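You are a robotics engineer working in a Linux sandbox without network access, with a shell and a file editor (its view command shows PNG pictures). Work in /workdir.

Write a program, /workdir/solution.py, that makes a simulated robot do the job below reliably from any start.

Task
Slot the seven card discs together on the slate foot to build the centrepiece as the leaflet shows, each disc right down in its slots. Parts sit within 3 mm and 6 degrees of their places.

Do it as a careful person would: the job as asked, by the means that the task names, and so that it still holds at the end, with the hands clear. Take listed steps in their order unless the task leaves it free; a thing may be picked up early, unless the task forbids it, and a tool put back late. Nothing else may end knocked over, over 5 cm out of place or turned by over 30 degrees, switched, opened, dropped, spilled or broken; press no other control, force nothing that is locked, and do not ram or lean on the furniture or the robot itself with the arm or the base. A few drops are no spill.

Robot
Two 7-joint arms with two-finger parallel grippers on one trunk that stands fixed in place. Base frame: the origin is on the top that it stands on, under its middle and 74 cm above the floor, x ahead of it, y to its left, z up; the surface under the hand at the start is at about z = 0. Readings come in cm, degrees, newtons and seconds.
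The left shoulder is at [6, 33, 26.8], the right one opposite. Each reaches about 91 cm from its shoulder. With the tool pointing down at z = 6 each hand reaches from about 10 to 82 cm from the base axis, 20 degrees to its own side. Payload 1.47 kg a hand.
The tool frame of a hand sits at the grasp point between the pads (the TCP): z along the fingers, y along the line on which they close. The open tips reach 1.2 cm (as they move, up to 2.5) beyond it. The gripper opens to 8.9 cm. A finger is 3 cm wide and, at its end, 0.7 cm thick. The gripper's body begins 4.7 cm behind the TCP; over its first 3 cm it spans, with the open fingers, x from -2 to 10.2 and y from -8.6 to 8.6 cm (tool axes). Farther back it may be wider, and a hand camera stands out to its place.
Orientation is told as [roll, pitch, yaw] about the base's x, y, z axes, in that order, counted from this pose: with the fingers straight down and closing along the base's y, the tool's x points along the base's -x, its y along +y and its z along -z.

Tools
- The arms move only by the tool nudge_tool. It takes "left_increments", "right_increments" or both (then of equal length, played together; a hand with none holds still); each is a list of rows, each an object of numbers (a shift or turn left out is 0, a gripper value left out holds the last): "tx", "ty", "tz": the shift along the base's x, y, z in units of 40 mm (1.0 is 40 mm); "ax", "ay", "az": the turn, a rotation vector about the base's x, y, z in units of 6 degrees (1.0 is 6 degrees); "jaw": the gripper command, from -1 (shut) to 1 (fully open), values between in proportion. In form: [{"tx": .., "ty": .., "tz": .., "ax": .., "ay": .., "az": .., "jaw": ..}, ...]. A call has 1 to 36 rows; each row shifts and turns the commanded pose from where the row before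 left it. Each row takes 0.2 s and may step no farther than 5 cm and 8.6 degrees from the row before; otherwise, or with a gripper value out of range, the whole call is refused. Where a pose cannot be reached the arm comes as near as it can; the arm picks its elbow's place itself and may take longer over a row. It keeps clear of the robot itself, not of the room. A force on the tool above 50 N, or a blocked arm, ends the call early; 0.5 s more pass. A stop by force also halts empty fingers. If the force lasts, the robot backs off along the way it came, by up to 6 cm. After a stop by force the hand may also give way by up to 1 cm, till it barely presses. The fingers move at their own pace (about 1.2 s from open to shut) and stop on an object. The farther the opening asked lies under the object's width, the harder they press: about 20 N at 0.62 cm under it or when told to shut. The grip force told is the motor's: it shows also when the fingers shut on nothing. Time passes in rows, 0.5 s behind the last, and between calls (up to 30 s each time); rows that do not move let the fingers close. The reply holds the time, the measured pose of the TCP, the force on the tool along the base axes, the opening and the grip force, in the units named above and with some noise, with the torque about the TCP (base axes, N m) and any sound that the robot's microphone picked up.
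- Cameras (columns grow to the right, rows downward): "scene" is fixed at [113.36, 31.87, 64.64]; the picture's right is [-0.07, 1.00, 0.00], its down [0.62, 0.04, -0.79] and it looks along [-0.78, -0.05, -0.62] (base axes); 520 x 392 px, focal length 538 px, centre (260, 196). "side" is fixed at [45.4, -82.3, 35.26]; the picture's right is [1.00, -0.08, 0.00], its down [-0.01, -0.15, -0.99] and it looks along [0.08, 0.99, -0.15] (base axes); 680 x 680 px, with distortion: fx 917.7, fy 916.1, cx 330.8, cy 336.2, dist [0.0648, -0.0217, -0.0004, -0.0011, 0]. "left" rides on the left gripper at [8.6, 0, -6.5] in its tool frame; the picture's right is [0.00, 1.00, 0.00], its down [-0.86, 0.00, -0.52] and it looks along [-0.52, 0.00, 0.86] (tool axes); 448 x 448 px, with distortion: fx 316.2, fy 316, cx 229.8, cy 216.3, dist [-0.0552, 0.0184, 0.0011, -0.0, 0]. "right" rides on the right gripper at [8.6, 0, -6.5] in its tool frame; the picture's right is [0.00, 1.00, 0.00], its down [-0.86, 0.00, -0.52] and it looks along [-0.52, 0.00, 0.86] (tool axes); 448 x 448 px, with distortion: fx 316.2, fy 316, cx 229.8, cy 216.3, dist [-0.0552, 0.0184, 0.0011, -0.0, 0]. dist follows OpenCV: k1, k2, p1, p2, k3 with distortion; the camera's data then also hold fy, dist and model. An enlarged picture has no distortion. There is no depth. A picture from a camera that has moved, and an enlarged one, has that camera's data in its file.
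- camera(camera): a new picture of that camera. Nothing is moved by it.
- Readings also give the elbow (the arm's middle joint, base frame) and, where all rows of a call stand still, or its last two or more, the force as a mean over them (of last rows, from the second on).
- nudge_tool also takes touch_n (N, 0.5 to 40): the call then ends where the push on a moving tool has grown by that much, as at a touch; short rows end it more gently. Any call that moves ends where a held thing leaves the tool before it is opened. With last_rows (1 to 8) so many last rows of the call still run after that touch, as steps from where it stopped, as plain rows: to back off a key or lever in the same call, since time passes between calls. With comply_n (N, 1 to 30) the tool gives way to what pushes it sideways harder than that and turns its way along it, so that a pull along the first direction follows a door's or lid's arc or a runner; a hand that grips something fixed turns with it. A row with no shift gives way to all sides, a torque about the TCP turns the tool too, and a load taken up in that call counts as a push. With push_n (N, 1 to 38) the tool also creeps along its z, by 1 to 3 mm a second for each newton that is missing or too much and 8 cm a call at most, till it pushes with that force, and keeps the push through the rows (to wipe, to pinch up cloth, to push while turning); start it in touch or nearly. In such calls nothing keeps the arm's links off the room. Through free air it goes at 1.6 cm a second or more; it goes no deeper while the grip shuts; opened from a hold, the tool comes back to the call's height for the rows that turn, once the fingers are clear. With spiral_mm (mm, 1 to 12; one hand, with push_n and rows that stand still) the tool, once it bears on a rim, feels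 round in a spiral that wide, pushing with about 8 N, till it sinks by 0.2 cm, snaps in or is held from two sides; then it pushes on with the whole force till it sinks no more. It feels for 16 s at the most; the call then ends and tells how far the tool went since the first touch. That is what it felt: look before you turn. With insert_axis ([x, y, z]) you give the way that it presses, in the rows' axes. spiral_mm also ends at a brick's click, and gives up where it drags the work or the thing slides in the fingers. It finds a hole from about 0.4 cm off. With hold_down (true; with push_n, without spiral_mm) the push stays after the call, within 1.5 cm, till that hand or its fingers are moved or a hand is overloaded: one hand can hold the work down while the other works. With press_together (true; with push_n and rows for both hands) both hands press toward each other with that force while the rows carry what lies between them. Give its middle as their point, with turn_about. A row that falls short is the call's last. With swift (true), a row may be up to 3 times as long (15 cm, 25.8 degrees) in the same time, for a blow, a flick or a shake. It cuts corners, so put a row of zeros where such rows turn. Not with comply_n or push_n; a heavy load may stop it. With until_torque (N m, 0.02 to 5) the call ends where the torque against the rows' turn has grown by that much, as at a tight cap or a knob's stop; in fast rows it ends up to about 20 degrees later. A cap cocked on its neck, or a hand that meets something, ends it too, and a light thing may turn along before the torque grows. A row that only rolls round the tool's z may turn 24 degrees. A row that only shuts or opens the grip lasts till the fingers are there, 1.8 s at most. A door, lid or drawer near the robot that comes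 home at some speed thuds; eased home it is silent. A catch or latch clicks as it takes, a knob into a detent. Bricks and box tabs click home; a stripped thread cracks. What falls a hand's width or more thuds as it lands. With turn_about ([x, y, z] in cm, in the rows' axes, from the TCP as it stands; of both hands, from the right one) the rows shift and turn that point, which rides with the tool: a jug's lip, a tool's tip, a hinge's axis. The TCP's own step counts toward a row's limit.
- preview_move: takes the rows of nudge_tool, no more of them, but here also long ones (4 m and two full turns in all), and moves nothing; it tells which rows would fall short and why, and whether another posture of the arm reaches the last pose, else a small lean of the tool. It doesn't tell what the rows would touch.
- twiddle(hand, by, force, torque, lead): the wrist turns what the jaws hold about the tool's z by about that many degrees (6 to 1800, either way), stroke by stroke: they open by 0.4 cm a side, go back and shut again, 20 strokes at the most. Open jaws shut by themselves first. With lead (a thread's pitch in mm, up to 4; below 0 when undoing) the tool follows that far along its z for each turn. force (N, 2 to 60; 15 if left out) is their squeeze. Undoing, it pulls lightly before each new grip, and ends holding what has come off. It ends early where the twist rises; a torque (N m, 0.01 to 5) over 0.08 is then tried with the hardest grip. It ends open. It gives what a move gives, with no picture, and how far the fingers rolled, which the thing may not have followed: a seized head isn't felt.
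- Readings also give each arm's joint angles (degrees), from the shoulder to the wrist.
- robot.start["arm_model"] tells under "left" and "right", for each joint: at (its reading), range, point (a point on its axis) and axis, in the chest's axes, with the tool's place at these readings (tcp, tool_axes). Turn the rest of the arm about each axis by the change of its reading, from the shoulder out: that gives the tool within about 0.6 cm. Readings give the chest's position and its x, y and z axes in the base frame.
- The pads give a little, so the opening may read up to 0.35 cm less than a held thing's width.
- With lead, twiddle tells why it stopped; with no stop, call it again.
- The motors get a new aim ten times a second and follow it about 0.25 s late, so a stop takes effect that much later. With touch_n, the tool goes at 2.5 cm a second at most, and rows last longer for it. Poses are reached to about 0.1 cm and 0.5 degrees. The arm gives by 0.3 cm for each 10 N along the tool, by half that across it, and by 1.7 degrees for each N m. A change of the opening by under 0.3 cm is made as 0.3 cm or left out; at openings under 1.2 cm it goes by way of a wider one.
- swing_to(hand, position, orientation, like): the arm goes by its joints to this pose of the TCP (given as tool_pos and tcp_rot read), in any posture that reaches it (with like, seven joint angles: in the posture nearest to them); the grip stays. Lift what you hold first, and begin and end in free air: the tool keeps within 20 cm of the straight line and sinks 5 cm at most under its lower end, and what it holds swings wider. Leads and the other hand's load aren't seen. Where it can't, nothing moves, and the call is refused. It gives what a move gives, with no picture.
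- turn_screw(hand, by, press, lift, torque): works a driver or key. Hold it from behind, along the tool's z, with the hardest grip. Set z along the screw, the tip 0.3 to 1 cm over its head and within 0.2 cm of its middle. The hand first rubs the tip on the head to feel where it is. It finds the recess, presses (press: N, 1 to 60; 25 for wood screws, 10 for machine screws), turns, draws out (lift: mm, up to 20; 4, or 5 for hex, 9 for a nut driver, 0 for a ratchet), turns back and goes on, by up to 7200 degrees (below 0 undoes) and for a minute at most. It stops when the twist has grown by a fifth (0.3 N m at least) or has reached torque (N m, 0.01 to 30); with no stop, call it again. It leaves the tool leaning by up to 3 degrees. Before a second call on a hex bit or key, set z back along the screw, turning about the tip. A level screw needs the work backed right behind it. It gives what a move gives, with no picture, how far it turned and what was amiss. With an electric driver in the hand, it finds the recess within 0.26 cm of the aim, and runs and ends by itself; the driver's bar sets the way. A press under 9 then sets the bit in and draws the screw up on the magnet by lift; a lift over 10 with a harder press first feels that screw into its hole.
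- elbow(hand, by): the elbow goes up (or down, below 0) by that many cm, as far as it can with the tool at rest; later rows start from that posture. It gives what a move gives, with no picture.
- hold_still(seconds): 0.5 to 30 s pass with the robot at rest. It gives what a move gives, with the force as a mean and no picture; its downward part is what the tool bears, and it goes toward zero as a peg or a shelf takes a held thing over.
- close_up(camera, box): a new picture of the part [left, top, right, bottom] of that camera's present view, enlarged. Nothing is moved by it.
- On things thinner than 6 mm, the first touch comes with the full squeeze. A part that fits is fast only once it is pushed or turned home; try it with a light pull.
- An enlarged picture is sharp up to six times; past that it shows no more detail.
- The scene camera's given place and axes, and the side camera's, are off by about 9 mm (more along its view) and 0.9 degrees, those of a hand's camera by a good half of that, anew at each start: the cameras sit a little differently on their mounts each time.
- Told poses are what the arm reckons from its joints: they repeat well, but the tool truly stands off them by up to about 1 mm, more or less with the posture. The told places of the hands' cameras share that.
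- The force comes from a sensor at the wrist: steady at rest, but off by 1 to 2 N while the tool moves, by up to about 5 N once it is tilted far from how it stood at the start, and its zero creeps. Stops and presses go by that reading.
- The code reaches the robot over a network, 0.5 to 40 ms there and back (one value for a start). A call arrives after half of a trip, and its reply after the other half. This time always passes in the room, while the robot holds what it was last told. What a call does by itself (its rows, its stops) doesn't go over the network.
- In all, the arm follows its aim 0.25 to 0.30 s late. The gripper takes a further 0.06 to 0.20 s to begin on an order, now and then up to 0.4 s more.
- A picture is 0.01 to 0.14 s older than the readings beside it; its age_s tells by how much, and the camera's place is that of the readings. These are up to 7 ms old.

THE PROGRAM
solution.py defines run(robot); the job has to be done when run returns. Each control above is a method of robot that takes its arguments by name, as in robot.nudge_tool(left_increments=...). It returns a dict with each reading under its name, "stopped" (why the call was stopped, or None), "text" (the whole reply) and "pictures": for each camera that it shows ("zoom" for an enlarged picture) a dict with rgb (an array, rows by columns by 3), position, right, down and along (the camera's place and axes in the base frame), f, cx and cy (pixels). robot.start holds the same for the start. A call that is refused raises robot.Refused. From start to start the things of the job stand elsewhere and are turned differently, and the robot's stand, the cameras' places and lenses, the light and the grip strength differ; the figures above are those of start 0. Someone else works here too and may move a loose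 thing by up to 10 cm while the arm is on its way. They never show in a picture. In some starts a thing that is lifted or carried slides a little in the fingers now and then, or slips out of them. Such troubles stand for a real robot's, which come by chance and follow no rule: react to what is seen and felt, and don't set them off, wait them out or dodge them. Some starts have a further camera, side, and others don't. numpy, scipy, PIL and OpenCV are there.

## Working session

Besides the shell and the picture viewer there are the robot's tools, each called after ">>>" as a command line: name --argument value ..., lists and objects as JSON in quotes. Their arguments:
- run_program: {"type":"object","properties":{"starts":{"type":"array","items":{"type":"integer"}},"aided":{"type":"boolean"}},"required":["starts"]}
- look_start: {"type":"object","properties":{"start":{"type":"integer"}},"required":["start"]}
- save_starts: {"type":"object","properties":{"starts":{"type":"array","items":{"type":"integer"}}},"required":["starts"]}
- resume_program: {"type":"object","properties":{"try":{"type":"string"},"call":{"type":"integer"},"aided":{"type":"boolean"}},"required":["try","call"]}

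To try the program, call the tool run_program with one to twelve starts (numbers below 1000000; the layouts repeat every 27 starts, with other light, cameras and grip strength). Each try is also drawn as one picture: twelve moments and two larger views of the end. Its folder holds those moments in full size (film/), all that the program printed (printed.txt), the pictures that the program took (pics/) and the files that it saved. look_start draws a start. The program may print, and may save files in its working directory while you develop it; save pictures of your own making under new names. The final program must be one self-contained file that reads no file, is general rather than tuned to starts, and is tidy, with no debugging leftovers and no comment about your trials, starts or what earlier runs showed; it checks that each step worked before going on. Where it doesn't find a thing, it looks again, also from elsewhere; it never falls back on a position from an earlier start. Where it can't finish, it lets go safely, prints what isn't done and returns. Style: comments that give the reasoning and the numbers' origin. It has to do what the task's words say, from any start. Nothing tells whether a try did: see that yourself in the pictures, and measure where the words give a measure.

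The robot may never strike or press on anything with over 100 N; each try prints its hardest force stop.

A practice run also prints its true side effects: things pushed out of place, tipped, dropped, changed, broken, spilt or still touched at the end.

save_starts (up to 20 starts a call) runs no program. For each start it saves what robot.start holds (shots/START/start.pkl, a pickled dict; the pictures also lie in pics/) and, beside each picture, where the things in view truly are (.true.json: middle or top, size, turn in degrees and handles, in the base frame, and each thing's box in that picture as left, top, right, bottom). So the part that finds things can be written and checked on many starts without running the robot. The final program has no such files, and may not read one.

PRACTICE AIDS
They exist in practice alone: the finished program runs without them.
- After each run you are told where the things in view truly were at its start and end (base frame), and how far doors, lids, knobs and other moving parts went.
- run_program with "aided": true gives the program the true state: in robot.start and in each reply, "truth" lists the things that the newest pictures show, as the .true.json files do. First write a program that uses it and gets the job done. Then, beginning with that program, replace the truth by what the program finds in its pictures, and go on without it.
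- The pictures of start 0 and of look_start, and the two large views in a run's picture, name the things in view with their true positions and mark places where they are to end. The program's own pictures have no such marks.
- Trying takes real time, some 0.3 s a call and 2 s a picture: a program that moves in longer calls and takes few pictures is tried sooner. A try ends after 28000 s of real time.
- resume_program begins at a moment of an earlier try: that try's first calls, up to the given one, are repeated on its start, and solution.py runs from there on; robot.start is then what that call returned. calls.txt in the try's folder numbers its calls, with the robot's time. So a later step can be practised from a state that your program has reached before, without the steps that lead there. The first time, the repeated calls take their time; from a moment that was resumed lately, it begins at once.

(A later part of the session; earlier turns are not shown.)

```bash
cd /workdir; cat src/f_body.py
```

```text
# ---------------------------------------------------------------- moving and looking

GAP = 1.8                       # the jaws' opening round a disc's faces: room for 7 mm of error each side
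RIM_GAP = 2 * RADIUS + 0.7      # and round its rim: little more, for the tips go forward as the jaws shut
RIM_PINCH = 2 * RADIUS - 0.12   # this presses on a rim with 2 to 3 N; the full 20 would pop the disc out or buckle it
WALL_MARGIN = 4.0               # a wall may stand right at the table's edge, which the pictures place to about 2
# One finger as the hand's camera sees it (tool y, and z from its tip), a little too large; it hides things.
FINGER = Plate([(-0.05, 0.1), (-0.05, -7), (3.8, -7), (2.4, -3.4), (1.6, -3.2), (1.6, -1.1), (0.8, -1.1), (0.8, 0.1)],
               3.4, 2.0)


def other(hand):
    return HANDS[hand == HANDS[0]]


def fingers(tool, opening):
    return [(FINGER, tool @ pose(y=side * opening / 2, z=tip_reach(opening), yaw=side * 90)) for side in (-1, 1)]


class Hold:
    """A disc in a hand; `place` is its pose in the tool's frame."""

    def __init__(self, hand, disc, place):
        self.hand, self.disc, self.place = hand, disc, place
        self.by_rim = bool(abs(place[1, 1]) < 0.5)
        self.width, self.opening = (2 * RADIUS, RIM_GAP) if self.by_rim else (THICK, GAP)

    def spin(self):
        """Of a disc held by its faces: the turn about the tool's y from the fingers' direction to its top."""
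        return math.degrees(math.atan2(self.place[0, 2], self.place[2, 2]))

    def squared(self):
        """The hold once the pads have pushed the disc to their middle and, if they meet its faces, flat."""
        x, _, z = self.place[:3, 3]
        if self.by_rim:
            return Hold(self.hand, self.disc, pose(y=-self.place[1, 3]) @ self.place)
        return Hold(self.hand, self.disc, pose(x, 0, z, spin=self.spin()))


class Body:
    """The robot: its readings, its moves and its cameras."""

    def __init__(self, robot, things):
        self.robot, self.things, self.readings = robot, things, dict(robot.start)
        self.arms = {hand: Arm(robot.start["arm_model"][hand], robot.start["chest position"]) for hand in HANDS}
        self.lenses = {name: View(picture) for name, picture in robot.start["pictures"].items()}
        self.mounts = {hand: inv(self.tool(hand)) @ self.lenses[hand].camera for hand in HANDS}
        self.camera_errors = {}     # from a hand camera's told pose to its true one, once measured
        self.table_tints = {}       # for each camera, the table's tint in each whole picture
        self.floor = 0.0            # the hands stay above this while a thing's place is unknown
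        self.load = None            # the hold on the disc that is being carried
        self.exits = {}             # for a hand that is at work, the pose to draw back to; None for straight up
        self.failed = []            # (hand, pose) of strokes and looks that came to nothing
        arms = np.vstack([self.spheres(hand) for hand in HANDS])
        # No wall stands where the arms are, nor where their shoulders turn.
        self.free = hull(circles(np.vstack([arms, *((*arm.shoulder, 13) for arm in self.arms.values())])))
        self.table = circles([(*arm.shoulder, 5) for arm in self.arms.values()])       # points that span what is known of it
        # The trunk's socket and the arms' columns; and with them the columns' flanges.
        self.posts = [upright(0, 0, 5, 5)] + [upright(*arm.shoulder[:2], 5, 20) for arm in self.arms.values()]
        self.bases = self.posts + [upright(*arm.shoulder[:2], 6.3, 1.3) for arm in self.arms.values()]
        cameras = [(*lens.camera[:3, 3], 4) for lens in self.lenses.values()]
        self.fixtures = np.vstack([TRUNK_BALLS, *(ball for ball in cameras if cdist([ball[:3]], arms[:, :3]).min() > 13)])

    def call(self, control, **arguments):
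        """Use a control; every reply is checked for a disc that is no longer in the fingers."""
        reply = getattr(self.robot, control)(**arguments)
        self.readings.update(reply)
        if self.load and not self.grips(self.load):
            load, self.load = self.load, None
            raise Astray(load.disc, (self.tool(load.hand) @ load.place)[:3, 3], "has slipped out of the fingers")
        return reply

    def tool(self, hand):
        T = pose(*self.readings[hand + "_tool_pos"])
        T[:3, :3] = Rotation.from_euler("xyz", self.readings[hand + "_tcp_rot"], degrees=True).as_matrix()
        return T @ DOWN

    def joints(self, hand):
        return np.array(self.readings[hand + "_joint angles"], float)

    def opening(self, hand):
        return self.readings[hand + "_gripper_width"]

    def spheres(self, hand, last_link=7):
        arm = self.arms[hand]
        return np.c_[arm.centres(self.joints(hand))[0], arm.radii][arm.link <= last_link]

    def known(self):
        return [thing for thing in self.things if thing.T is not None]

    def solids(self, without=None):
        return [solid for thing in self.known() for solid in thing.solids(without=without)]

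    def hindrances(self, without=None):
        """What the fingers have to miss; the robot stops them 2 short of its own posts."""
        return self.solids(without) + self.bases + grown(self.posts, 2.2)

    def plates(self, without=None):
        return [plate for thing in self.known() for plate in thing.plates(without)]

    def strays(self):
        return [plate for thing in self.known() if isinstance(thing, Stray) for plate in thing.plates()]

    # The jaws

    def jaws(self, hand, opening):
        self.call("nudge_tool", **{hand + "_increments": [{"jaw": 2 * opening / FULL_OPENING - 1}]})
        self.arms[hand].cover(max(opening, GAP))

    def grips(self, hold):
        """Whether the fingers press on something of the disc's size."""
        opening, force = self.opening(hold.hand), self.readings[hold.hand + "_grip_force"]
        if hold.by_rim:
            # So light a pinch shows partly as force, partly as jaws that stop short; empty ones reach their aim.
            return opening < hold.width + 0.2 and force + 20 * (opening - RIM_PINCH) > 1
        return THICK / 2 < opening < 2 * THICK and force > 2

    def weight(self, hand):
        """What the wrist bears, to about 0.1 N, from a zero that creeps."""
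        return -self.call("hold_still", seconds=1.0)[hand + "_ft_force"][2]

    def pinch(self, hold):
        self.jaws(hold.hand, RIM_PINCH if hold.by_rim else 0)
        if not self.grips(hold):
            self.call("hold_still", seconds=0.5)        # the gripper now and then begins late
        if not self.grips(hold):
            print("   pinch", self.opening(hold.hand), self.readings[hold.hand + "_grip_force"])  #D
            self.jaws(hold.hand, hold.opening)
            raise Trouble(f"the fingers did not close on the {hold.disc.colour} disc")

    def let_go(self):
        load, self.load = self.load, None
        self.jaws(load.hand, load.opening)
        return load

    # Straight moves, close to the work

    def move(self, hand, T, step=2.5, rest=0, **options):
        """Go straight to T; returns why the move was stopped, if it was."""
        here = self.tool(hand)
        shift, turning = T[:3, 3] - here[:3, 3], rotvec(T @ inv(here))
        count = max(1, math.ceil(np.linalg.norm(shift) / step), math.ceil(np.linalg.norm(turning) / 6))
        row = dict(zip(("tx", "ty", "tz", "ax", "ay", "az"), (np.r_[shift / 4, turning / 6] / count).tolist()))
        rows = [row] * count + [{"tx": 0.0}] * rest
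        stopped = self.call("nudge_tool", **{hand + "_increments": rows}, **options)["stopped"]
        if stopped and "on something outside" in stopped:
            raise Bump(f"the {hand} arm was stopped on its way: {stopped}")
        return stopped

    def lift(self, hand, rise, **options):
        return self.move(hand, pose(z=rise) @ self.tool(hand), **options)

    def settle(self, hand, T, point):
        """Bring a point of the tool to where it is at T, as closely as the joints' friction lets it."""
        for _ in range(4):
            here = self.tool(hand)
            miss = carry(T, point) - carry(here, point)
            askew = apart(T, here) > 0.4
            if np.linalg.norm(miss[:2]) < 0.05 and abs(miss[2]) < 0.12 and not askew:
                break
            # A joint that comes unstuck overshoots, so a small miss is only made up in part.
            self.move(hand, T if askew or np.linalg.norm(miss) > 0.2 else pose(*0.6 * miss) @ here, rest=2)
        return np.linalg.norm(carry(T, point) - carry(self.tool(hand), point))

    def reach(self, hand, T, point):
        """Go to T with a light touch, where nothing should be in the way."""
        if self.move(hand, T, touch_n=5):
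            raise Trouble(f"the {hand} hand touched something on its way")
        if self.settle(hand, T, point) > 0.25:
            raise NoWay(f"the {hand} arm falls short")

    def exit(self, hand):
        return above(self.tool(hand), self.solids()) if self.exits[hand] is None else self.exits[hand]

    def withdraw(self):
        """Draw back any hand that is at work."""
        for hand in list(self.exits):
            far = self.exit(hand)
            if self.move(hand, far):        # a disc that has just been lost can end a move once more
                self.move(hand, far)
            del self.exits[hand]

    # Swings, through free air

    def planner(self, hand, alone=False):
        """alone: as if the other arm, apart from its column, had already made room, unless it is at work."""
        # Nor does a wall stand where a hand is meant to work, or where the leaflet's reader would sit.
        spots = [(*carry(thing.T, (0, -80, 0)), 20) if isinstance(thing, Leaflet) else (*where[:3, 3], 14)
                 for thing in self.known() if not isinstance(thing, Stray) for where, _ in thing.solids()]
        table = shrunk(self.table, WALL_MARGIN, np.mean([arm.shoulder[:2] for arm in self.arms.values()], 0))
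        area = ConvexHull(np.vstack([self.free, table, circles(spots)]))
        spheres = self.spheres(other(hand), 1 if alone and other(hand) not in self.exits else 7)
        if other(hand) in self.exits:
            back = (self.exit(other(hand)) - self.tool(other(hand)))[:3, 3]
            spheres = np.vstack([spheres, spheres[self.arms[other(hand)].link >= 4] + (*back, 0)])
        # A disc is carried low, so that it would not fall far; an empty hand keeps farther off.
        comfort = 3 if self.load and self.load.hand == hand else 5
        return Planner(self.arms[hand], self.solids(), np.vstack([self.fixtures, spheres]), area, self.floor, comfort,
                       [there for used, there in self.failed if used == hand])

    def swing(self, hand, goal):
        """Go to a posture by a clear way; the way is planned anew wherever the arm did otherwise."""
        arm, refused, way = self.arms[hand], [], []
        for _ in range(14):
            way = way or self.planner(hand).way(self.joints(hand), goal, refused)
            q = way.pop(0)
            T = arm.tool(q)
            orientation = Rotation.from_matrix((T @ DOWN)[:3, :3]).as_euler("xyz", degrees=True)
            try:
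                stopped = self.call("swing_to", hand=hand, position=T[:3, 3].tolist(),
                                    orientation=orientation.tolist(), like=q.tolist())["stopped"]
            except self.robot.Refused:
                refused, way = refused + [q], []
                if sum(np.array_equal(q, goal) for q in refused) > 2:
                    break
                continue
            if stopped and "left the tool" not in stopped:
                raise Bump(f"the {hand} arm was stopped on its way: {stopped}")
            if not way and not stopped:
                return
            if stopped or np.abs(self.joints(hand) - q).max() > 8:
                way = []
        raise NoWay(f"the {hand} arm found no way")

    def make_room(self, hand, postures):
        """Move the other arm aside if it is close to any of these postures."""
        idle, arm = self.arms[other(hand)], self.arms[hand]
        used, radii = arm.centres(postures).reshape(-1, 3), np.tile(arm.radii, len(postures))
        movable = idle.link >= 2

        def crowding(q):
            gaps = (cdist(idle.centres(q)[0, movable], used) - radii).min(1) - idle.radii[movable]
            wanted = np.where(idle.link[movable] > 2, 10, 5)
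            return np.max(np.maximum(wanted - gaps, 0) ** 2 / 2 + 20 * np.maximum(2.5 - gaps, 0))

        now = self.joints(other(hand))
        if crowding(now) < 3 or other(hand) in self.exits:
            return
        # Resting postures, with the hand high and pointing down.  While the upper arm stands about upright,
        # joints 1 and 3 can turn against each other, which swings the shoulder's bulge out of the way.
        rests = np.array([(idle.mirror * bearing - twisted, back, twisted, 85 - back, 0, 95, 0)
                          for bearing in range(-105, 106, 15) for back in (-5, -20) for twisted in range(-90, 91, 30)], float)
        rests = rests[np.all((rests > idle.low + 10) & (rests < idle.high - 10), axis=1)]
        planner = self.planner(other(hand))
        costs = planner.risk(rests) + [crowding(q) + planner.overhang(np.linspace(now, q, 7)).max(initial=0) for q in rests]
        costs += np.abs(rests[:, 2]) / 45 + np.abs(rests - now)[:, :6].max(1) / 60
        for best in np.argsort(costs)[:4]:
            if costs[best] < crowding(now):
                with contextlib.suppress(NoWay):
                    return self.swing(other(hand), rests[best])

    def go(self, hand, posture, then=()):
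        """Swing to a posture, with room for the postures that are to follow it."""
        self.make_room(hand, np.vstack([np.linspace(self.joints(hand), posture, 6), *then]))
        self.swing(hand, posture)

    def begin(self, hand, stroke, then=()):
        """Swing to the top of a stroke."""
        if stroke.cost == np.inf:
            raise NoWay(f"the {hand} hand cannot work there")
        self.go(hand, stroke.at_far, [stroke.at_work, *then])
        self.exits[hand] = None

    def visit(self, choices, near=None):
        """Go to the handiest of several (penalty, hand, pose); returns that hand."""
        planners, options = {hand: self.planner(hand, alone=True) for hand in HANDS}, []
        for penalty, hand, T in sorted(choices, key=lambda choice: choice[0]):
            if len(options) >= 3 and penalty > options[2][0]:
                break
            cost, q = planners[hand].posture(T, self.joints(hand) if near is None else near)
            if cost < np.inf:
                options.append((penalty + cost + planners[hand].discredit(T), hand, q))
                options.sort(key=lambda option: option[0])
        for _, hand, q in options[:3]:
            try:
                self.go(hand, q)
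                return hand
            except NoWay:
                pass
        raise NoWay("no hand can get to a place to look from")

    # Pictures

    def look(self, camera, points=None, still=False):
        """A picture of the present view, enlarged to just take in these points."""
        lens, box = self.lenses[camera], None
        if camera in HANDS:
            if not still:
                self.call("hold_still", seconds=0.5)        # the arm trails its aim, the picture the readings
            lens.camera = self.tool(camera) @ self.mounts[camera]
        if points is not None:
            pixels = lens.project(points)
            low, high = np.clip([pixels.min(0) - 10, pixels.max(0) + 10], 0, lens.size)
            if np.all(high - low > 20) and np.all(high - low < 0.9 * lens.size):
                box = [*np.floor(low).astype(int).tolist(), *np.ceil(high).astype(int).tolist()]
        if box:
            view = View(self.call("close_up", camera=camera, box=box)["pictures"]["zoom"])
        else:
            view = View(self.call("camera", camera=camera)["pictures"][camera])
        if camera in HANDS:
            view.camera = view.camera @ self.camera_errors.get(camera, np.eye(4))
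            view.in_front = fingers(self.tool(camera), self.opening(camera))
        standing = [self.spheres(hand, 4 if hand == camera else 7) for hand in HANDS]
        view.blank(np.vstack([TRUNK_BALLS, *standing]), grown(self.bases, 0.6))
        # Colours are judged against the table's, which only whole pictures show enough of.
        seen = self.table_tints.setdefault(camera, [])
        if not box:
            seen.append(table_tint(view))
        view.balance = np.median(seen or [table_tint(view)], 0)
        if not box:
            self.table = hull(np.vstack([self.table, table_spots(view)]))
        return view
```

```bash
cd /workdir; sed -n 1,400p src/j_job.py
```

```text
# ---------------------------------------------------------------- the job

HOVER = 3.0                     # a disc waits this far above its seat; its rim meets those below at 2.1 to 2.4
HOME = 0.5                      # from here down it is past the necks of its own slots, at 0.74, the last that can hold it up
MOUTHS = (0, 0, -2.7)           # midway between the mouths of a disc's lower slots
# Views for measuring a hand's camera: turn, height, shift aside.  Turning about the tool's axis
# shows where the camera is; shifting shows how it is turned.
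ROUND = ((-80, 12, 0), (-40, 22, 8), (0, 11, 0), (40, 22, -8), (80, 12, 0))
LOOKOUT = 38.0                  # TCP height for overviews: above the leaflet with room to spare
STALLS = 4                      # after so many failures with one hold, the disc is set down and taken anew
SETBACKS = 60                   # so many steps may fail before the job is given up


class Job:
    def __init__(self, robot):
        self.tower, self.racks, self.leaflet = Tower(), [Rack(4), Rack(3)], Leaflet()
        self.body = Body(robot, [self.tower, self.leaflet, *self.racks])
        self.lost = list(self.body.things)      # things to look for before any other move
        self.glances = []           # whole pictures taken since anything was last missed
        self.looks = {}             # for each disc in a rack, how badly it fits each kind of card
        self.trying = None          # (hand, pose) of the stroke that the present step has chosen
        self.tare = 0.0             # what the wrist bore just before the present disc was taken
        self.straightened = []      # the disc, for each time that one was stood upright in its slots
        self.stalls = 0             # steps that have failed with the present disc in the fingers

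    # Finding the foot, the racks and the leaflet

    def free_places(self, thing, last):
        """Where a thing may stand: near where it last did, or else anywhere in the arms' reach."""
        step = 10 if thing is self.leaflet else 15
        if last is not None:
            # Things get moved by up to 10 cm; the rest is for the cameras' errors.
            places = places_in(last[:2, 3] - 18, last[:2, 3] + 18, 1.5, angles(last)[0] + np.arange(-60, 61, step))
        elif thing is self.leaflet:
            places = places_in((-40, -80), (90, 80), 2.0, np.arange(0, 360, step))
        else:
            places = places_in((-30, -80), (86, 80), 1.5, np.arange(0, 180, step))
        return places[distance(np.insert(places[:, :2], 2, 1, axis=1), self.sure_solids()) > 2.5]

    def sure_solids(self):
        return [solid for thing in self.body.known() if thing not in self.lost for solid in thing.solids()]

    def free_hands(self):
        """The hands whose cameras no disc covers."""
        load = self.body.load
        return [hand for hand in HANDS if not (load and load.by_rim and load.hand == hand)]

    def overlook(self, thing, T, earlier):
        """Take a hand's camera to where it sees a place well, a rack's discs by their faces, but not as earlier views did."""
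        choices = []
        for hand, more, back in itertools.product(self.free_hands(), range(0, 360, 30), (4, 12, 22)):
            penalty, height = abs(back - 12) / 2, LOOKOUT
            if thing is self.leaflet:
                penalty, height, back = abs(wrap(more - 90)) / 10, LOOKOUT + 7, back + 10
            elif thing in self.racks:
                penalty += (0, 2, 12, 30)[abs(int(wrap(more - 90, 180))) // 30]
            tool = viewpoint((*T[:2, 3], 0), angles(T)[0] + more, height, back)
            eye = carry(tool, self.body.mounts[hand][:3, 3])
            penalty += sum(max(20 - math.dist(eye, view.camera[:3, 3]), 0) for view in earlier)
            choices.append((penalty + self.reluctance(hand), hand, tool))
        return self.body.visit(choices)

    def reluctance(self, hand):
        """A hand whose camera has been measured sees more truly than the other."""
        return 12 * (hand not in self.body.camera_errors)

    def confirm(self, thing, hand, T):
        """Whether the thing's edges are there, in an enlarged picture; if so it is placed by them."""
        view = self.body.look(hand, corners(grown(thing.solids(T), 2.5)), still=True)
        # The colours tell little of how the round foot is turned.
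        fits = []
        for more in sorted(range(-80, 81, 20), key=abs) if thing is self.tower else (0,):
            fits.append(locate(thing, T @ pose(yaw=more), [view], (2, 2, 1, 12), self.body.strays()))
            if fits[-1][1].support() > 0.8:
                break
        found, fit = max(fits, key=lambda entry: entry[1].support())
        print("   parts", [round(fit.support(part=i), 2) for i in range(len(thing.parts))])  #D
        # Each disc has to be there, or the long rack could pass for the short one.
        whole = thing is self.tower or all(fit.support(part=i) > 0.45 for i in range(1, len(thing.parts)))
        # Two small fins could fit other edges by chance; the many edges of a row or a pile of discs cannot.
        if not whole or fit.support() < (0.7 if thing is self.tower and len(thing.parts) == len(PAIR) else 0.5):
            return False
        if distance(np.array([where[:3, 3] for where, _ in thing.solids(found)]), self.sure_solids()).min() < 1:
            return False
        thing.T = found
        for disc in thing.discs() if thing in self.racks else ():
            self.note_card(view, thing, disc)
        thing.T = pose(z=-found[2, 3]) @ found
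        return True

    def find(self, thing):
        """Look where the pictures so far suggest; a look in vain counts against that place next time."""
        body, refuted, earlier = self.body, [], []
        for attempt in range(10):
            places = self.free_places(thing, thing.T if attempt < 3 else None)
            middle = np.mean([known.T[:2, 3] for known in body.known()] or [(30, 0)], 0)
            (score, T), (second, _) = likeliest(thing, self.glances, places, 2, middle, refuted)
            print("find", thing.name, attempt, round(score, 2), round(second, 2), T[:2, 3], round(angles(T)[0]))  #D
            if thing is self.leaflet and score > 0.4 and second < 0.7 * score:
                thing.T = T
                return True
            try:
                hand = self.overlook(thing, T, earlier)
            except NoWay:
                refuted.append(T)
                continue
            earlier.append(body.look(hand))
            self.glances.append(Glance(earlier[-1]))
            if thing is not self.leaflet:
                near = places[np.hypot(*(places[:, :2] - T[:2, 3]).T) < 20]
                (score, seen), = likeliest(thing, self.glances[-1:], near, refuted=refuted)
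                print("   seen", round(score, 2), seen[:2, 3], round(angles(seen)[0]))  #D
                if score > 0.15 and self.confirm(thing, hand, seen):
                    return True
                refuted += [T, seen] if math.dist(T[:2, 3], seen[:2, 3]) > 2 else [T]
        return False

    def survey(self):
        """Find the things that stand on the table, with the hands above all of them."""
        body = self.body
        standing = [thing for thing in self.lost if not isinstance(thing, Stray)]
        for hand in HANDS:
            # Straight up first: a hand may be beside the leaflet.
            if body.tool(hand)[2, 3] < LOOKOUT - 1:
                body.lift(hand, LOOKOUT - body.tool(hand)[2, 3], touch_n=15)
            if body.opening(hand) > RIM_GAP:
                body.jaws(hand, GAP)
        body.floor = LEAFLET_TOP
        self.glances = [Glance(body.look(camera, still=True)) for camera in ("scene", *self.free_hands())]
        for thing in standing:
            if not self.find(thing):
                if thing is not self.leaflet:
                    raise Trouble(f"the {thing.name} was not found")
                print("The leaflet was not seen anywhere near the work.")
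            self.lost.remove(thing)
        body.floor = 0.0
        self.sort_cards()

    # Telling the discs apart

    def note_card(self, view, rack, disc):
        """Add what a picture shows of a disc's colour and slots."""
        seen = misfits(view, rack.T @ disc.place, rack.plates(disc))
        self.looks[disc] = self.looks.get(disc, []) + [seen] * bool(seen)

    def sort_cards(self):
        """Share out, as they fit best, the colours that the leaflet lists and that are still in the racks."""
        racked, wanted = [disc for rack in self.racks for disc in rack.discs()], list(LEVELS)
        taken = [disc for thing in self.body.things if thing not in self.racks for disc in thing.discs()]
        for disc in taken + ([self.body.load.disc] if self.body.load else []):
            wanted.remove(disc.colour)
        costs = [[sum(seen[colour] for seen in self.looks[disc]) for colour in wanted] for disc in racked]
        for i, k in zip(*linear_sum_assignment(np.reshape(costs, (len(racked), len(wanted))))):
            racked[i].colour, racked[i].plate = wanted[k], DISC[wanted[k]]

    # Finding a disc that has got loose

    def regard(self, T, hands, points, earlier=(), without=None, near=None):
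        """A hand's picture of the face of the disc at T, enlarged to the points, from another side than the earlier ones."""
        body, choices = self.body, []
        others = [(plate, inv(where)) for plate, where in body.plates(without) if math.dist(where[:2, 3], T[:2, 3]) < 30]
        outline, normal = carry(T, ring(RADIUS - 0.3, 12)), T[:3, 1]
        bearing = math.degrees(math.atan2(normal[1], normal[0]))
        # Over a disc that the other hand is at, there is only room farther off and aslant.
        stances = list(itertools.product([5], (16, 28, 40), (0, 25, 45)) if body.exits else
                       itertools.product((0, 5, 10), (0, 7, 14), [0]))
        for hand in hands:
            arm = body.spheres(other(hand))[:-1 if body.exits else 0]
            for more, (back, up, slant) in itertools.product(range(0, 360, 30), stances):
                tool = viewpoint(T[:3, 3], bearing + more, max(14, 18 - T[2, 3]) + up, back, slant=slant)
                eye = carry(tool, body.mounts[hand][:3, 3])
                hiders = others + [(plate, inv(where)) for plate, where in fingers(tool, body.opening(hand))]
                hidden = np.any([plate.hides(carry(to, eye), carry(to, outline)) for plate, to in hiders], 0)
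                sight = np.linspace(outline, eye, 20)
                hidden |= np.any(np.linalg.norm(sight[..., None, :] - arm[:, :3], axis=3) < arm[:, 3], (0, 2))
                ray = unit(eye - T[:3, 3])
                alike = sum(max(ray @ unit(view.camera[:3, 3] - T[:3, 3]) - 0.8, 0) for view in earlier)
                edge_on = max((0.7 if body.exits else 0.5) - abs(ray @ normal), 0)
                penalty = up / 2 + 30 * hidden.mean() + 80 * edge_on + 120 * alike
                choices.append((penalty + 2 * self.reluctance(hand), hand, tool))
        hand = body.visit(choices, near)
        return hand, body.look(hand, points)

    def seek(self, stray):
        """Look for a loose disc where it was lost, then farther and farther round that place."""
        body, (disc,) = self.body, stray.parts
        stray.T, traces, refuted = None, [], []
        things, solids = body.known(), body.solids() + body.bases
        spots = [(0, 0)] * 2 + [xy for radius in (18, 38) for xy in ring(radius, radius // 4)[:, ::2]]
        for spot in spots:
            if np.any(spot) and outside(stray.near[:2] + spot, ConvexHull(body.table)) > 5:
                continue
            try:
                hand = self.overlook(stray, pose(*stray.near[:2] + spot), [trace.view for trace in traces])
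            except NoWay:
                continue
            traces.append(Trace(body.look(hand), disc.colour, things, body.table))
            score, T = likeliest_disc(traces, solids, stray.near, refuted)
            print("seek", spot, round(score, 2), T[:3, 3], T[:3, 1])  #D
            debug_trace(traces[-1], T)  #D
            hands, views, tried = HANDS, [], []
            # Two closer pictures from different sides fix its pose; more are taken if its edges do not fit yet.
            while score > 0.06 and len(tried) < 4:
                tried.append(T)
                try:
                    hand, view = self.regard(T, hands, around(T, 4.5), views)
                except NoWay:
                    break
                hands, traces = [hand], traces + [Trace(view, disc.colour, things, body.table)]
                score, T = likeliest_disc(traces[-len(tried) - 1:], solids, stray.near, refuted)
                views = [view for view in views + [view] if view.inside(view.project(around(T, 0))).mean() > 0.6][-3:]
                print("   closer", round(score, 2), T[:3, 3], T[:3, 1])  #D
                debug_trace(traces[-1], T)  #D
                if len(views) > 1:
                    found, fit = loose_fit(disc.plate, T, views, body.plates())
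                    debug("stray", fit, found, (found[:3, 1], round(fit.slot_support(), 2)))  #D
                    # Seen edge-on, a disc would fit any two straight lines.
                    faced = max(abs(facing(view, found)) for view in views) > 0.25
                    if faced and fit.support() > 0.62 and fit.least_support() > 0.45 and fit.slot_support() > 0.55:
                        stray.T, stray.near = found, found[:3, 3]
                        return self.account_for(stray)
            refuted += tried
        raise Trouble(f"the {stray.name} was not found")

    def account_for(self, stray):
        """A disc that has come to rest in a seat where it belongs is left there."""
        (disc,), tower = stray.parts, self.tower
        self.lost.remove(stray)
        for seat in tower.free_seats() if disc.colour == LEVELS[len(tower.discs())] else ():
            if seated(disc, inv(tower.T @ seat) @ stray.T):
                self.body.things.remove(stray)
                return tower.put_on(disc, seat)

    # Measuring a hand's camera

    def calibrate(self, hand):
        """Measure how a hand's camera really sits, from views of the tower or, if that is out of reach, of a rack."""
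        body = self.body
        if hand in body.camera_errors:
            return
        planner, views = body.planner(hand, alone=True), []

        def stance(thing, yaw, height, aside, back=0):
            return viewpoint((*thing.T[:2, 3], thing.top()), yaw, height, back, aside)

        def effort(thing, ahead):
            costs = [planner.posture(stance(thing, ahead + more, height, aside))[0] for more, height, aside in ROUND]
            return np.minimum(costs, 100).sum() + (0 if thing is self.tower else 150 - 10 * len(thing.discs()))

        rounds = [(effort(self.tower, ahead), self.tower, ahead) for ahead in range(0, 360, 20)]
        if min(entry[0] for entry in rounds) > 110:
            rounds += [(effort(rack, ahead), rack, ahead) for rack in self.racks for ahead in range(0, 360, 20)]
        _, thing, ahead = min(rounds, key=lambda entry: entry[0])
        for more, height, aside in ROUND:
            body.visit([(abs(turned) / 4 + abs(up) + abs(shift) + 2 * back, hand,
                         stance(thing, ahead + more + turned, height + up, aside + shift, back))
                        for turned, up, shift, back in itertools.product((0, -25, 25), (0, 8, -6), (0, -6, 6), (0, 8, 16))])
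            view = body.look(hand, corners(grown(thing.outline(), 2)))
            # The camera may sit 1.5 off along its view, and half as much across it.
            T, fit = locate(thing, thing.T, [view], (2, 2, 1.8, 5))
            if fit.support() < thing.least_support:
                body.failed.append((hand, body.tool(hand)))
                raise Missing(thing)
            screens = [(part.plate, T @ part.place) for part in thing.screens if part.colour]
            fit = Fit([view], lambda x: thing.laid_out(T @ twist(x)), (0.3, 0.3, 0.5, 2, 2, 2), screens).refine()
            views.append((view.camera, T @ twist(fit.x)))
        level, middle = pose(*thing.T[:2, 3], 0, angles(thing.T)[0]), pose(z=thing.top() - 2)

        def misses(x):
            """x: the thing's pose as this arm reckons it, and the camera's error."""
            found = [inv(level @ middle @ twist(x[:6])) @ camera @ twist(x[6:]) @ inv(camera) @ seen @ middle
                     for camera, seen in views]
            # A degree counts as a mm.  Upright views cannot tell the camera's height from the table's, which is 0.
            return np.r_[np.ravel([[*D[:3, 3], *(rotvec(D) / 10)] for D in found]), x[2], x[3:5] / 50, x[6:] / 100]

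        solution = least_squares(misses, np.zeros(12))
        print("calibration", hand, solution.x, np.abs(solution.fun).max().round(3))  #D
        if np.abs(solution.fun).max() > 0.15:
            raise Missing(thing)
        body.camera_errors[hand] = twist(solution.x[6:])
        thing.T = level @ pose(*solution.x[:2], 0, solution.x[5])

    # Picking a disc up

    def choose(self, discs, routes):
        """The handiest of the (thing, disc, pose), and the hold to take it in: (thing, hold, stroke), or None."""
        body, options = self.body, []
        for thing, disc, T in discs:
            for (penalty, place), hand in itertools.product(list(grips(T, body.hindrances(disc))), HANDS):
                hold = Hold(hand, disc, place)
                options.append((penalty + self.reluctance(hand) + routes.cost(hold), thing, hold, T))
        best, choice = np.inf, None
        for cost, thing, hold, T in sorted(options, key=lambda option: option[0]):
            if cost >= best:
                break
            stroke = routes.planners[hold.hand].stroke(T @ inv(hold.place), hold.opening, body.hindrances(hold.disc), STANDOFF)
            if cost + stroke.cost < best:
                best, choice = cost + stroke.cost, (thing, hold, stroke)
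        if choice: print("choose", round(best, 1), choice[0].name, choice[1].hand, "rim" * choice[1].by_rim, "tilt", round(tilt(choice[2].work)), "route", round(routes.cost(choice[1]), 1))  #D
        return choice

    def measure(self, thing, disc, views, spread):
        """Fit a disc that is about to be taken to the pictures, and note where it is; tells whether it is there."""
        T, fit = free_fit(disc.plate, thing.T @ disc.place, views, spread, self.body.plates(disc), search=True)
        debug("measure", fit, T, (fit.x, round(fit.slot_support(), 2)))  #D
        # A loose disc may also have been spun since it was last seen.
        there = fit.least_support() > 0.55 and (thing in self.racks or fit.slot_support() > 0.45)
        if there:
            disc.place = inv(thing.T) @ levelled(T)
        return there

    def take(self, thing, hold, stroke, then=()):
        """Close the fingers on a disc; tells whether it has, as a close look may show it to be of another colour."""
        body, hand, disc, colour = self.body, hold.hand, hold.disc, hold.disc.colour
        self.trying = hand, stroke.work
        self.calibrate(hand)
        # Seen by its face, a disc shows where it is in its plane and how it is spun.
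        T = thing.T @ disc.place
        views = [self.regard(T, [hand], around(T, 3), without=disc, near=stroke.at_far)[1]]
        trouble = Astray(disc, T[:3, 3], "is not where it was")
        if thing in self.racks:
            found, fit = locate(thing, thing.T, views, (1.5, 1.5, 0.2, 4))
            if fit.support() > thing.least_support:
                thing.T = found
            else:
                trouble = Missing(thing)
        if not self.measure(thing, disc, views, (0.4, 0.4, 0.3, 3, 4, 3)):
            raise trouble
        if thing in self.racks:
            self.note_card(views[0], thing, disc)
            self.sort_cards()
            if disc.colour != colour:
                return False
        T, middle = thing.T @ disc.place, hold.place[:3, 3]
        stroke = body.planner(hand, alone=True).stroke(T @ inv(hold.place), hold.opening, body.hindrances(disc), STANDOFF)
        body.jaws(hand, hold.opening)
        body.begin(hand, stroke, then)
        # From just before it, it shows where the fingers have to go, and that it is still there.
        body.reach(hand, stroke.near, middle)
        views.append(body.look(hand, around(T, 1.0)))
        if not self.measure(thing, disc, views, (0.15, 0.15, 0.1, 1, 2, 1)):
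            raise Trouble(f"the {colour} disc has moved")
        T = thing.T @ disc.place
        body.reach(hand, T @ inv(hold.place), middle)
        if hold.by_rim:
            body.move(hand, body.tool(hand) @ pose(z=DEPTH - tip_reach(hold.width) + middle[2]), step=0.2, touch_n=3)
        self.tare = body.weight(hand)
        body.pinch(hold)
        thing.remove(disc)
        if isinstance(thing, Stray):
            body.things.remove(thing)
        body.load = Hold(hand, disc, inv(body.tool(hand)) @ T).squared()
        return True

    def fetch(self):
        """Pick up a disc of the colour that is next; a loose one goes first, as it may be in the others' way."""
        body, colour = self.body, LEVELS[len(self.tower.discs())]
        discs = [(thing, disc, levelled(thing.T @ disc.place)) for thing in body.known() if thing is not self.tower
                 for disc in thing.discs() if disc.colour == colour]
        loose, routes = [entry for entry in discs if isinstance(entry[0], Stray)], Routes(body, self.tower)
        choice = self.choose(loose, routes)
        if not choice and any(self.prop_up(*entry, routes) or self.shift(*entry[1:], routes) for entry in loose):
            return
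        choice = choice or self.choose([entry for entry in discs if entry[0] in self.racks], routes)
        if not choice:
            raise Missing((loose or discs)[0][0], f"offers no hold for the next step ({colour})")
        thing, hold, stroke = choice
        # The other hand's camera too is measured before the disc is in the air, if that hand may do the seating.
        taker = other(hold.hand)
        if routes.passes_on(hold) and min(routes.direct(taker, hold.disc, spin) for spin in range(150, 211, 15)) < np.inf:
            self.calibrate(taker)
        seating = routes.seating(hold)[1]
        if self.take(thing, hold, stroke, [seating.at_far, seating.at_work] if seating else []):
            if isinstance(thing, Stray):
                self.ease_out()
            self.lift_off()

    def ease_out(self):
        """A disc that has fallen into a groove aslant can jam and take the rack along; upright it has play."""
        body, load = self.body, self.body.load
        tool = body.tool(load.hand)
        T = tool @ load.place
        lean = math.degrees(math.asin(T[2, 1]))
        # A frame at the middle of the groove's depth, with y across it.
        groove = pose(*T[:3, 3], angles(T)[0], lean=lean) @ pose(z=(RACK_TOP - RACK_DISC_Z - RADIUS) / 2)
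        if abs(lean) > 15 or distance(groove[:3, 3], body.solids()) > -0.2:
            return
        for more in (0, -2, 2):
            righted = groove @ pose(lean=more - lean) @ inv(groove) @ tool
            body.move(load.hand, righted, touch_n=5)
            body.lift(load.hand, 2, touch_n=15)
            # A disc weighs under 0.1 N; even one end of the short rack weighs 0.6.
            borne = body.weight(load.hand) - self.tare
            print("   eased out", round(lean, 1), more, round(borne, 2))  #D
            if borne < 0.45:
                return
            body.move(load.hand, righted, touch_n=5)
        body.let_go()
```

```bash
cd /workdir; sed -n 400,770p src/j_job.py
```

```text
        body.let_go()
        raise Astray(load.disc, T[:3, 3], "is jammed in a groove")

    def lift_off(self):
        """Raise the disc that has just been taken; one that lies partly under something is first drawn out."""
        body, load = self.body, self.body.load
        tool, solids, spheres = body.tool(load.hand), body.solids(), with_disc(load)

        def merit(shift):
            path = [pose(*shift[:2], rise) @ tool for rise in np.arange(0.6, 16, 0.4)] + [pose(*shift[:2] / 2, 0.4) @ tool]
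            return min(room(path, spheres, solids), 0) - np.linalg.norm(shift) / 100

        shifts = [np.zeros(2)] + [length * xy for length in (1.5, 3) for xy in ring(1, 12)[:, ::2] if load.by_rim]
        shift = pose(*max(shifts, key=merit))
        body.move(load.hand, pose(z=0.4 if shift[:2, 3].any() else 2) @ shift @ tool, touch_n=15)
        body.withdraw()

    def prop_up(self, stray, disc, T, routes):
        """Lean a disc that lies flat on the table on the edge of a rack or of the foot; tells whether there was a way.

        On the table the very ends of the fingers only just get hold of its rim, so it is kept low;
        once it leans they can reach well past the rim.
        """
        if T[2, 3] > 0.5:
            return False
        body, place = self.body, pose(z=tip_reach(2 * RADIUS) - THICK / 2, lean=90)
        solids, spheres = body.hindrances(disc), with_disc(Hold(None, disc, place))
        best, choice, sequels = np.inf, None, {}
        ledges = [ledge for thing in body.known() for ledge in thing.ledges()]
        for penalty, path in sorted(proppings(T, ledges), key=lambda option: option[0]):
            if penalty >= best:
                break
            # The poses at the two ends rule most ways out, and are quickly checked.
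            if room(path[::len(path) - 1], spheres, solids) < -0.15 or room(glide(*path)[2:], spheres, solids) < 0.1:
                continue
            # A ledge is of use only if the disc can be taken from it.
            spot = tuple(path[-1][:2, 3].round(1))
            if spot not in sequels:
                sequel = self.choose([(stray, disc, pose(z=-0.3) @ path[-1] @ place)], routes)
                sequels[spot] = sequel[2].cost if sequel else np.inf
            for hand, planner in routes.planners.items() if sequels[spot] < np.inf else ():
                stroke = planner.stroke(path[0], RIM_GAP, solids, STANDOFF)
                if stroke.cost == np.inf:
                    continue
                more, there = planner.posture(path[-1], stroke.at_work, at_work=True)
                cost = penalty + stroke.cost + more + sequels[spot] + self.reluctance(hand)
                if cost < best:
                    best, choice = cost, (hand, stroke, path, there)
        if choice is None:
            return False
        hand, stroke, path, there = choice
        print("prop", round(best, 1), hand, path[0][:3, 3], path[-1][:3, 3], len(path))  #D
        self.take(stray, Hold(hand, disc, inv(path[0]) @ T), stroke, [there])
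        body.lift(hand, 0.6)        # half of this only takes the tips' pressure off the table
        for tool in path[1:]:
            body.move(hand, tool)
        T = pose(z=-0.3) @ body.tool(hand) @ body.let_go().place
        body.things.append(Stray(disc, T[:3, 3], T))
        return True

    def shift(self, disc, T, routes):
        """Move a disc that no hold gets at towards free table, with shut fingertips; tells whether there was a way."""
        body, best, choice = self.body, np.inf, None
        solids, shut, table = body.hindrances(disc), hand_balls(0), ConvexHull(body.table)

        def cramp(spot):
            """A disc is best left with room for the open fingers and the palm, and far from the table's edge."""
            low, high = distance(np.array([(*spot, 1), (*spot, 7)]), solids)
            return 10 * max(6 - low, 0) + 5 * max(10 - high, 0) + 20 * max(outside(spot, table) + 10, 0)

        ways = shiftings(T, body.solids(disc) + body.bases, cramp)
        for penalty, presses, start, way in sorted(ways, key=lambda option: option[0]):
            if penalty >= best:
                break
            end = pose(*way) @ start
            # Pressing fingers may follow the disc right down to the table, and the rest of the hand with them.
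            low = pose(z=-presses * (1 + min(T[2, 3], FOOT_TOP)))
            if (room([start, end], shut, solids) < 0.15 or room(glide(start, end), shut, solids) < 0.15
                    or room(glide(low @ start, low @ end), shut[shut[:, 3] > 1.5], body.hindrances()) < 0.15):
                continue
            for hand, planner in routes.planners.items():
                stroke = planner.stroke(start, 0, body.hindrances(), STANDOFF)
                leaving = planner.stroke(end, 0, solids, STANDOFF) if penalty + stroke.cost < best else Stroke()
                cost = penalty + stroke.cost + leaving.cost
                if cost < best and np.abs(leaving.at_work - stroke.at_work).max() < 45:
                    best, choice = cost, (hand, stroke, presses, way, leaving.at_work)
        if choice is None:
            return False
        hand, stroke, presses, way, there = choice
        print("shift", round(best, 1), hand, "press" * presses, stroke.work[:3, 3], "tilt", round(tilt(stroke.work)), way)  #D
        body.failed.append((hand, stroke.work))     # should the disc stay where it is, another way is tried next
        body.jaws(hand, 0)
        body.begin(hand, stroke, [there])
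        blocked = body.move(hand, stroke.near, touch_n=3) or body.move(hand, stroke.work, touch_n=3)
        if not presses and not blocked:
            body.move(hand, pose(*way) @ body.tool(hand), touch_n=3)
        elif presses and body.lift(hand, -2.5, step=0.2, touch_n=3):
            body.move(hand, pose(*way) @ body.tool(hand), step=0.3, push_n=4, insert_axis=[0, 0, -1])
        body.move(hand, body.tool(hand) @ pose(z=-STANDOFF))
        body.withdraw()
        body.jaws(hand, GAP)
        raise Astray(disc, T[:3, 3] + 0.7 * way, "had to be shifted")

    # Bringing it to its seat

    def deliver(self):
        """Seat the disc that is being carried, or pass it to the other hand if that gets it there more surely."""
        body, routes = self.body, Routes(self.body, self.tower)
        if body.load.by_rim:
            self.look_at_load()
        cost, stroke, seat, same = routes.seating(body.load)
        if cost < HANDOVER or cost < routes.indirect(body.load):
            body.load.place = body.load.place @ same
            self.trying = body.load.hand, stroke.work
            self.calibrate(body.load.hand)
            self.insert(seat, stroke)
        else:
            self.hand_over(*routes.meeting(body.load))

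    def look_at_load(self, also=np.zeros((0, 3))):
        """Measure how the disc sits in the fingers; returns the picture, which takes in some other points too."""
        body, load = self.body, self.body.load
        tool = body.tool(load.hand)
        # Of a disc held by its faces the camera sees the rim on its own side.
        strip = carry(tool, load.place[:3, 3] + [(1.6, 0, -3.2), (RADIUS, 0, 1.5)])
        view = body.look(load.hand, np.vstack([around(tool @ load.place, 0.7) if load.by_rim else strip, also]))
        if load.hand in body.camera_errors:
            body.load = in_fingers(view, load, body.tool(load.hand))
        return view

    def views_across(self, cameras=(), also=np.zeros((0, 3)), near=None):
        """Pictures of the face of a disc that is held by its faces: by the other hand, then by these fixed cameras."""
        body, load = self.body, self.body.load
        T = body.tool(load.hand) @ load.place
        points = np.vstack([around(T, 2), around(pose(z=-2) @ T, 2), also])
        with contextlib.suppress(NoWay):
            yield self.regard(T, [other(load.hand)], points, near=near)[1]
        for camera in cameras:
            if abs(facing(body.lenses[camera], T)) > 0.35:
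                yield body.look(camera, around(pose(z=-2) @ T, 5.5))

    def look_across(self, seat, cameras=()):
        """Measure, over its seat, where the disc has slid to in the fingers; tells whether it could be made out."""
        body, tower = self.body, self.tower
        bearers = np.vstack([around(tower.T @ part.place, 1) for part in tower.bearers(seat)])
        for view in self.views_across(cameras, bearers):
            # With the tower in the same picture, the camera's errors drop out.
            tool = body.tool(body.load.hand)
            hiders = fingers(tool, THICK) + [(body.load.disc.plate, tool @ body.load.place)]
            found, fit = locate(tower, tower.T, [view], (2.5, 2.5, 2.5, 2), hiders)
            view.camera = tower.T @ inv(found) @ view.camera
            seen = in_plane(view, body.load, tool, body.plates()) if fit.support() > tower.least_support else None
            if seen:
                body.load = seen
                return True
        return False

    def hand_over(self, hold, postures):
        body, giver, taker = self.body, self.body.load.hand, hold.hand
        (there, back), (_, ready) = postures
        body.jaws(taker, GAP + 0.6)
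        body.go(giver, there, [back])
        body.exits[giver] = body.tool(giver)
        # It is the same place on the disc that is taken, however the disc has slid meanwhile.
        if not body.load.by_rim and taker in body.camera_errors:
            for view in self.views_across(near=ready):
                body.load = in_plane(view, body.load, body.tool(giver), []) or body.load
        body.swing(taker, ready)
        body.exits[taker] = body.tool(taker)
        if body.load.by_rim:
            self.look_at_load()
        T = body.tool(giver) @ body.load.place
        if apart(T @ inv(hold.place), body.tool(taker)) > 25:
            raise Trouble(f"the {hold.disc.colour} disc has turned in the fingers")
        body.move(taker, T @ inv(hold.place) @ pose(z=-STANDOFF - 1), touch_n=8)
        body.reach(taker, T @ inv(hold.place), hold.place[:3, 3])
        body.pinch(hold)
        body.exits = {giver: body.tool(giver) @ pose(z=-12)}
        opening, body.load = body.load.opening + 1, Hold(taker, hold.disc, inv(body.tool(taker)) @ T).squared()
        body.jaws(giver, opening)
        body.withdraw()
        body.jaws(giver, GAP)

    def aim(self, seat, spread):
        """Measure the tower and the held disc against each other, along and across its plane; returns where the seat is."""
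        body, tower = self.body, self.tower
        tops = np.vstack([around(tower.T @ part.place, 0.3) for part in tower.bearers(seat)])
        view = self.look_at_load(tops[tops[:, 2] > tops[:, 2].mean() - 1])
        held = [(body.load.disc.plate, body.tool(body.load.hand) @ body.load.place)]
        found, fit = locate(tower, tower.T, [view], (spread, spread, 0.05, 3 * spread), held + body.strays())
        if fit.support() < tower.least_support:
            raise Missing(tower)
        tower.T = found
        self.look_across(seat)
        print("   aimed", body.load.place[:3, 3], round(body.load.spin(), 1))  #D
        return tower.T @ seat

    def miss(self, berth):
        """How far the mouths of the carried disc's slots are from where they belong, in the berth's frame."""
        load = self.body.load
        return carry(inv(berth) @ self.body.tool(load.hand) @ load.place, MOUTHS) - MOUTHS

    def lower(self, berth, touch):
        """Line the disc up over a berth and go down until it touches; tells whether that was at the height of the berth."""
        body, hand = self.body, self.body.load.hand
        goal = berth @ inv(body.load.place)
        body.settle(hand, pose(z=body.tool(hand)[2, 3] - goal[2, 3]) @ goal, carry(body.load.place, MOUTHS))
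        # The arm gives by about 0.15 before the touch is felt, so it is sent well past that.
        touched = body.move(hand, pose(z=-0.45) @ goal, touch_n=touch)
        print("   lowered", bool(touched), (body.tool(hand) - goal)[:3, 3], body.readings[hand + "_ft_force"])  #D
        if not touched and self.miss(berth)[2] > HOME:
            raise NoWay(f"the {hand} arm falls short of the seat")
        return -0.3 < self.miss(berth)[2] < HOME

    def insert(self, seat, stroke):
        body, hand = self.body, self.body.load.hand
        fixed = [camera for camera in body.lenses if camera not in HANDS]
        body.begin(hand, stroke)
        berth = self.aim(seat, 1.5)
        # The flares forgive 0.15 either way; later tries are a little firmer, and that much to each side.
        for aside, touch in ((0, 4), (0, 6), (0.15, 6), (-0.15, 6)):
            if body.move(hand, pose(z=HOVER) @ berth @ inv(body.load.place), touch_n=4):
                body.lift(hand, 1.0)        # it has slid down in the fingers
            berth = self.aim(seat, 0.25)
            home = self.lower(berth @ pose(aside), touch)
            # If the hand stops at another height, the disc is beside its slots or else has just slid in the fingers.
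            if home or (self.look_across(seat, fixed) and np.abs(self.miss(berth)).max() < HOME):
                self.tower.put_on(body.let_go().disc, seat)
                self.stalls = 0
                return
            print("   across", round(self.miss(berth)[2], 2))  #D
            body.lift(hand, HOVER - self.miss(berth)[2])
        raise Trouble(f"the {body.load.disc.colour} disc does not go into its slots")

    def set_down(self):
        """Put the disc that is being carried on a free spot of the table, between the tower and the robot."""
        body, load = self.body, self.body.load
        planner, solids = body.planner(load.hand, alone=True), body.hindrances()
        lowest = max(carry(load.place, ring(RADIUS, 36))[:, 2].max(), tip_reach(load.width))
        anchors = [thing.T[:2, 3] for thing in (self.tower, *self.racks)] + [arm.shoulder[:2] for arm in body.arms.values()]
        spots = np.insert(RANDOM.dirichlet(np.ones(len(anchors)), 300) @ anchors, 2, 0, axis=1)
        merits = np.minimum(distance(spots, solids), 12) - np.linalg.norm(spots - self.tower.T[:3, 3], axis=1) / 10
        strokes = [planner.stroke(viewpoint(spot, yaw, lowest + 0.5), load.opening, solids)
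                   for spot in spots[np.argsort(-merits)[:60:6]] for yaw in range(0, 360, 60)]
        stroke = min(strokes, key=lambda stroke: stroke.cost)
        body.begin(load.hand, stroke)
        body.move(load.hand, pose(z=-1.5) @ stroke.work, touch_n=3)
        body.let_go()
        body.withdraw()
        raise Astray(load.disc, stroke.work[:3, 3], "was set down")

    def straighten(self, disc):
        """Stand a disc upright in its slots, between fingers that do not quite grip it; tells whether there was a way."""
        body, tower, options = self.body, self.tower, []
        hands = [other(body.load.hand)] if body.load else HANDS
        for hand, spin, flip in itertools.product(hands, range(-30, 31, 15), (0, 180)):
            grasp = disc.place @ pose(yaw=flip, spin=spin) @ pose(z=REACH) @ DOWN
            stroke = body.planner(hand, alone=True).stroke(tower.T @ grasp, GAP, body.hindrances(disc))
            options.append((stroke.cost + abs(spin) / 3 + self.reluctance(hand), hand, grasp, stroke))
        cost, hand, grasp, stroke = min(options, key=lambda option: option[0])
        if cost == np.inf:
            return False
        print("straighten", hand, round(cost, 1))  #D
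        self.straightened.append(disc)
        self.calibrate(hand)
        body.jaws(hand, GAP)
        body.begin(hand, stroke)
        view = body.look(hand, corners(grown(tower.outline(), 1)))
        found, fit = locate(tower, tower.T, [view], (0.6, 0.6, 0.05, 2), body.strays())
        if fit.support() < tower.least_support:
            raise Missing(tower)
        tower.T = found
        body.reach(hand, tower.T @ grasp, (0, 0, 0))
        # With 1 mm to spare on each side it leans by a degree at most, and from there it settles upright.
        body.jaws(hand, THICK + 0.2)
        body.jaws(hand, GAP)
        return True

    def check(self, disc):
        """See that a disc is right down in its slots; a second picture, from another side, has to bear out a doubt."""
        body, tower, views, trouble = self.body, self.tower, [], Missing(self.tower)
        for _ in range(2):
            seat = tower.T @ disc.place
            views.append(self.regard(seat, HANDS, around(seat, 3), views, disc)[1])
            found, fit = locate(tower, tower.T, views[-1:], (0.6, 0.6, 0.05, 2), body.strays())
            if fit.support() < tower.least_support:
                continue
            tower.T, seat = found, found @ disc.place
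            T, fit = free_fit(disc.plate, seat, views[-1:], (0.15, 0.05, 0.5, 1, 2, 1), body.plates(disc), search=True)
            print("CHECK", disc.colour, (inv(seat) @ T)[:3, 3], rotvec(inv(seat) @ T), round(fit.support(), 2), round(fit.slot_support(), 2))  #D
            if fit.support() > 0.65 and seated(disc, inv(seat) @ T):
                # The play in the slots lets it lean by nearly 4 degrees, which the next level's flares would not forgive.
                leans = abs(angles(inv(seat) @ T)[2]) > 2 and self.straightened.count(disc) < 3
                if not (leans and self.straighten(disc)):
                    tower.remove(disc)
                    tower.parts.append(disc)
                return
            trouble = Astray(disc, seat[:3, 3], "is not right down in its slots")
        raise trouble

    # The whole job

    def step(self):
        """Do the next thing; returns False when nothing is left to do."""
        self.trying, load = None, self.body.load
        self.body.withdraw()
        if any(not isinstance(thing, Stray) for thing in self.lost):
            self.survey()
        elif load and (self.lost or self.stalls >= STALLS):
            self.stalls = 0
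            self.set_down()
        elif self.lost:
            self.seek(self.lost[0])
        elif self.tower.unchecked() and not (load and load.by_rim):
            self.check(self.tower.unchecked()[0])
        elif load:
            self.deliver()
        elif self.tower.free_seats():
            print("=====", LEVELS[len(self.tower.discs())], self.body.readings["time"])  #D
            self.fetch()
        else:
            return False
        return True

    def take_in(self, trouble):
        """Bring what is known of the things into line with a step that failed."""
        body = self.body
        # Only the leaflet stands tall enough to be in a swing's way, if it has been moved.
        thing = self.leaflet if isinstance(trouble, Bump) else trouble.thing if isinstance(trouble, Missing) else None
        if thing and thing not in self.lost:
            self.lost.append(thing)
        self.stalls = self.stalls + 1 if body.load else 0
        self.tower.unsettle()
        if self.trying and not isinstance(trouble, (Bump, Missing, Astray)):
            body.failed.append(self.trying)
        if isinstance(trouble, Astray):
            for thing in body.things:
                thing.remove(trouble.disc)
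            body.things = [thing for thing in body.things if thing.parts] + [Stray(trouble.disc, trouble.near)]
            self.lost.append(body.things[-1])

    def build(self):
        for _ in range(SETBACKS):
            try:
                while self.step():
                    pass
                print("DONE", self.body.readings["time"])  #D
                return print("All seven discs are down in their slots.")
            except Exception as trouble:        # a refused call or a fit that breaks down is a failed step like any other
                print("Setback:", trouble)
                self.take_in(trouble)
        self.give_up()

    def give_up(self):
        """Put down whatever is in the fingers, and say what is left to do."""
        for _ in range(3):          # each try draws new spots to put it on
            with contextlib.suppress(Trouble, self.body.robot.Refused):
                self.body.withdraw()
                if self.body.load:
                    self.set_down()
        left = LEVELS[len(self.tower.discs()) - len(self.tower.unchecked()):]
        print("Not done: these discs were not seen to be down in their slots:", ", ".join(left))


def run(robot):
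    Job(robot).build()
```

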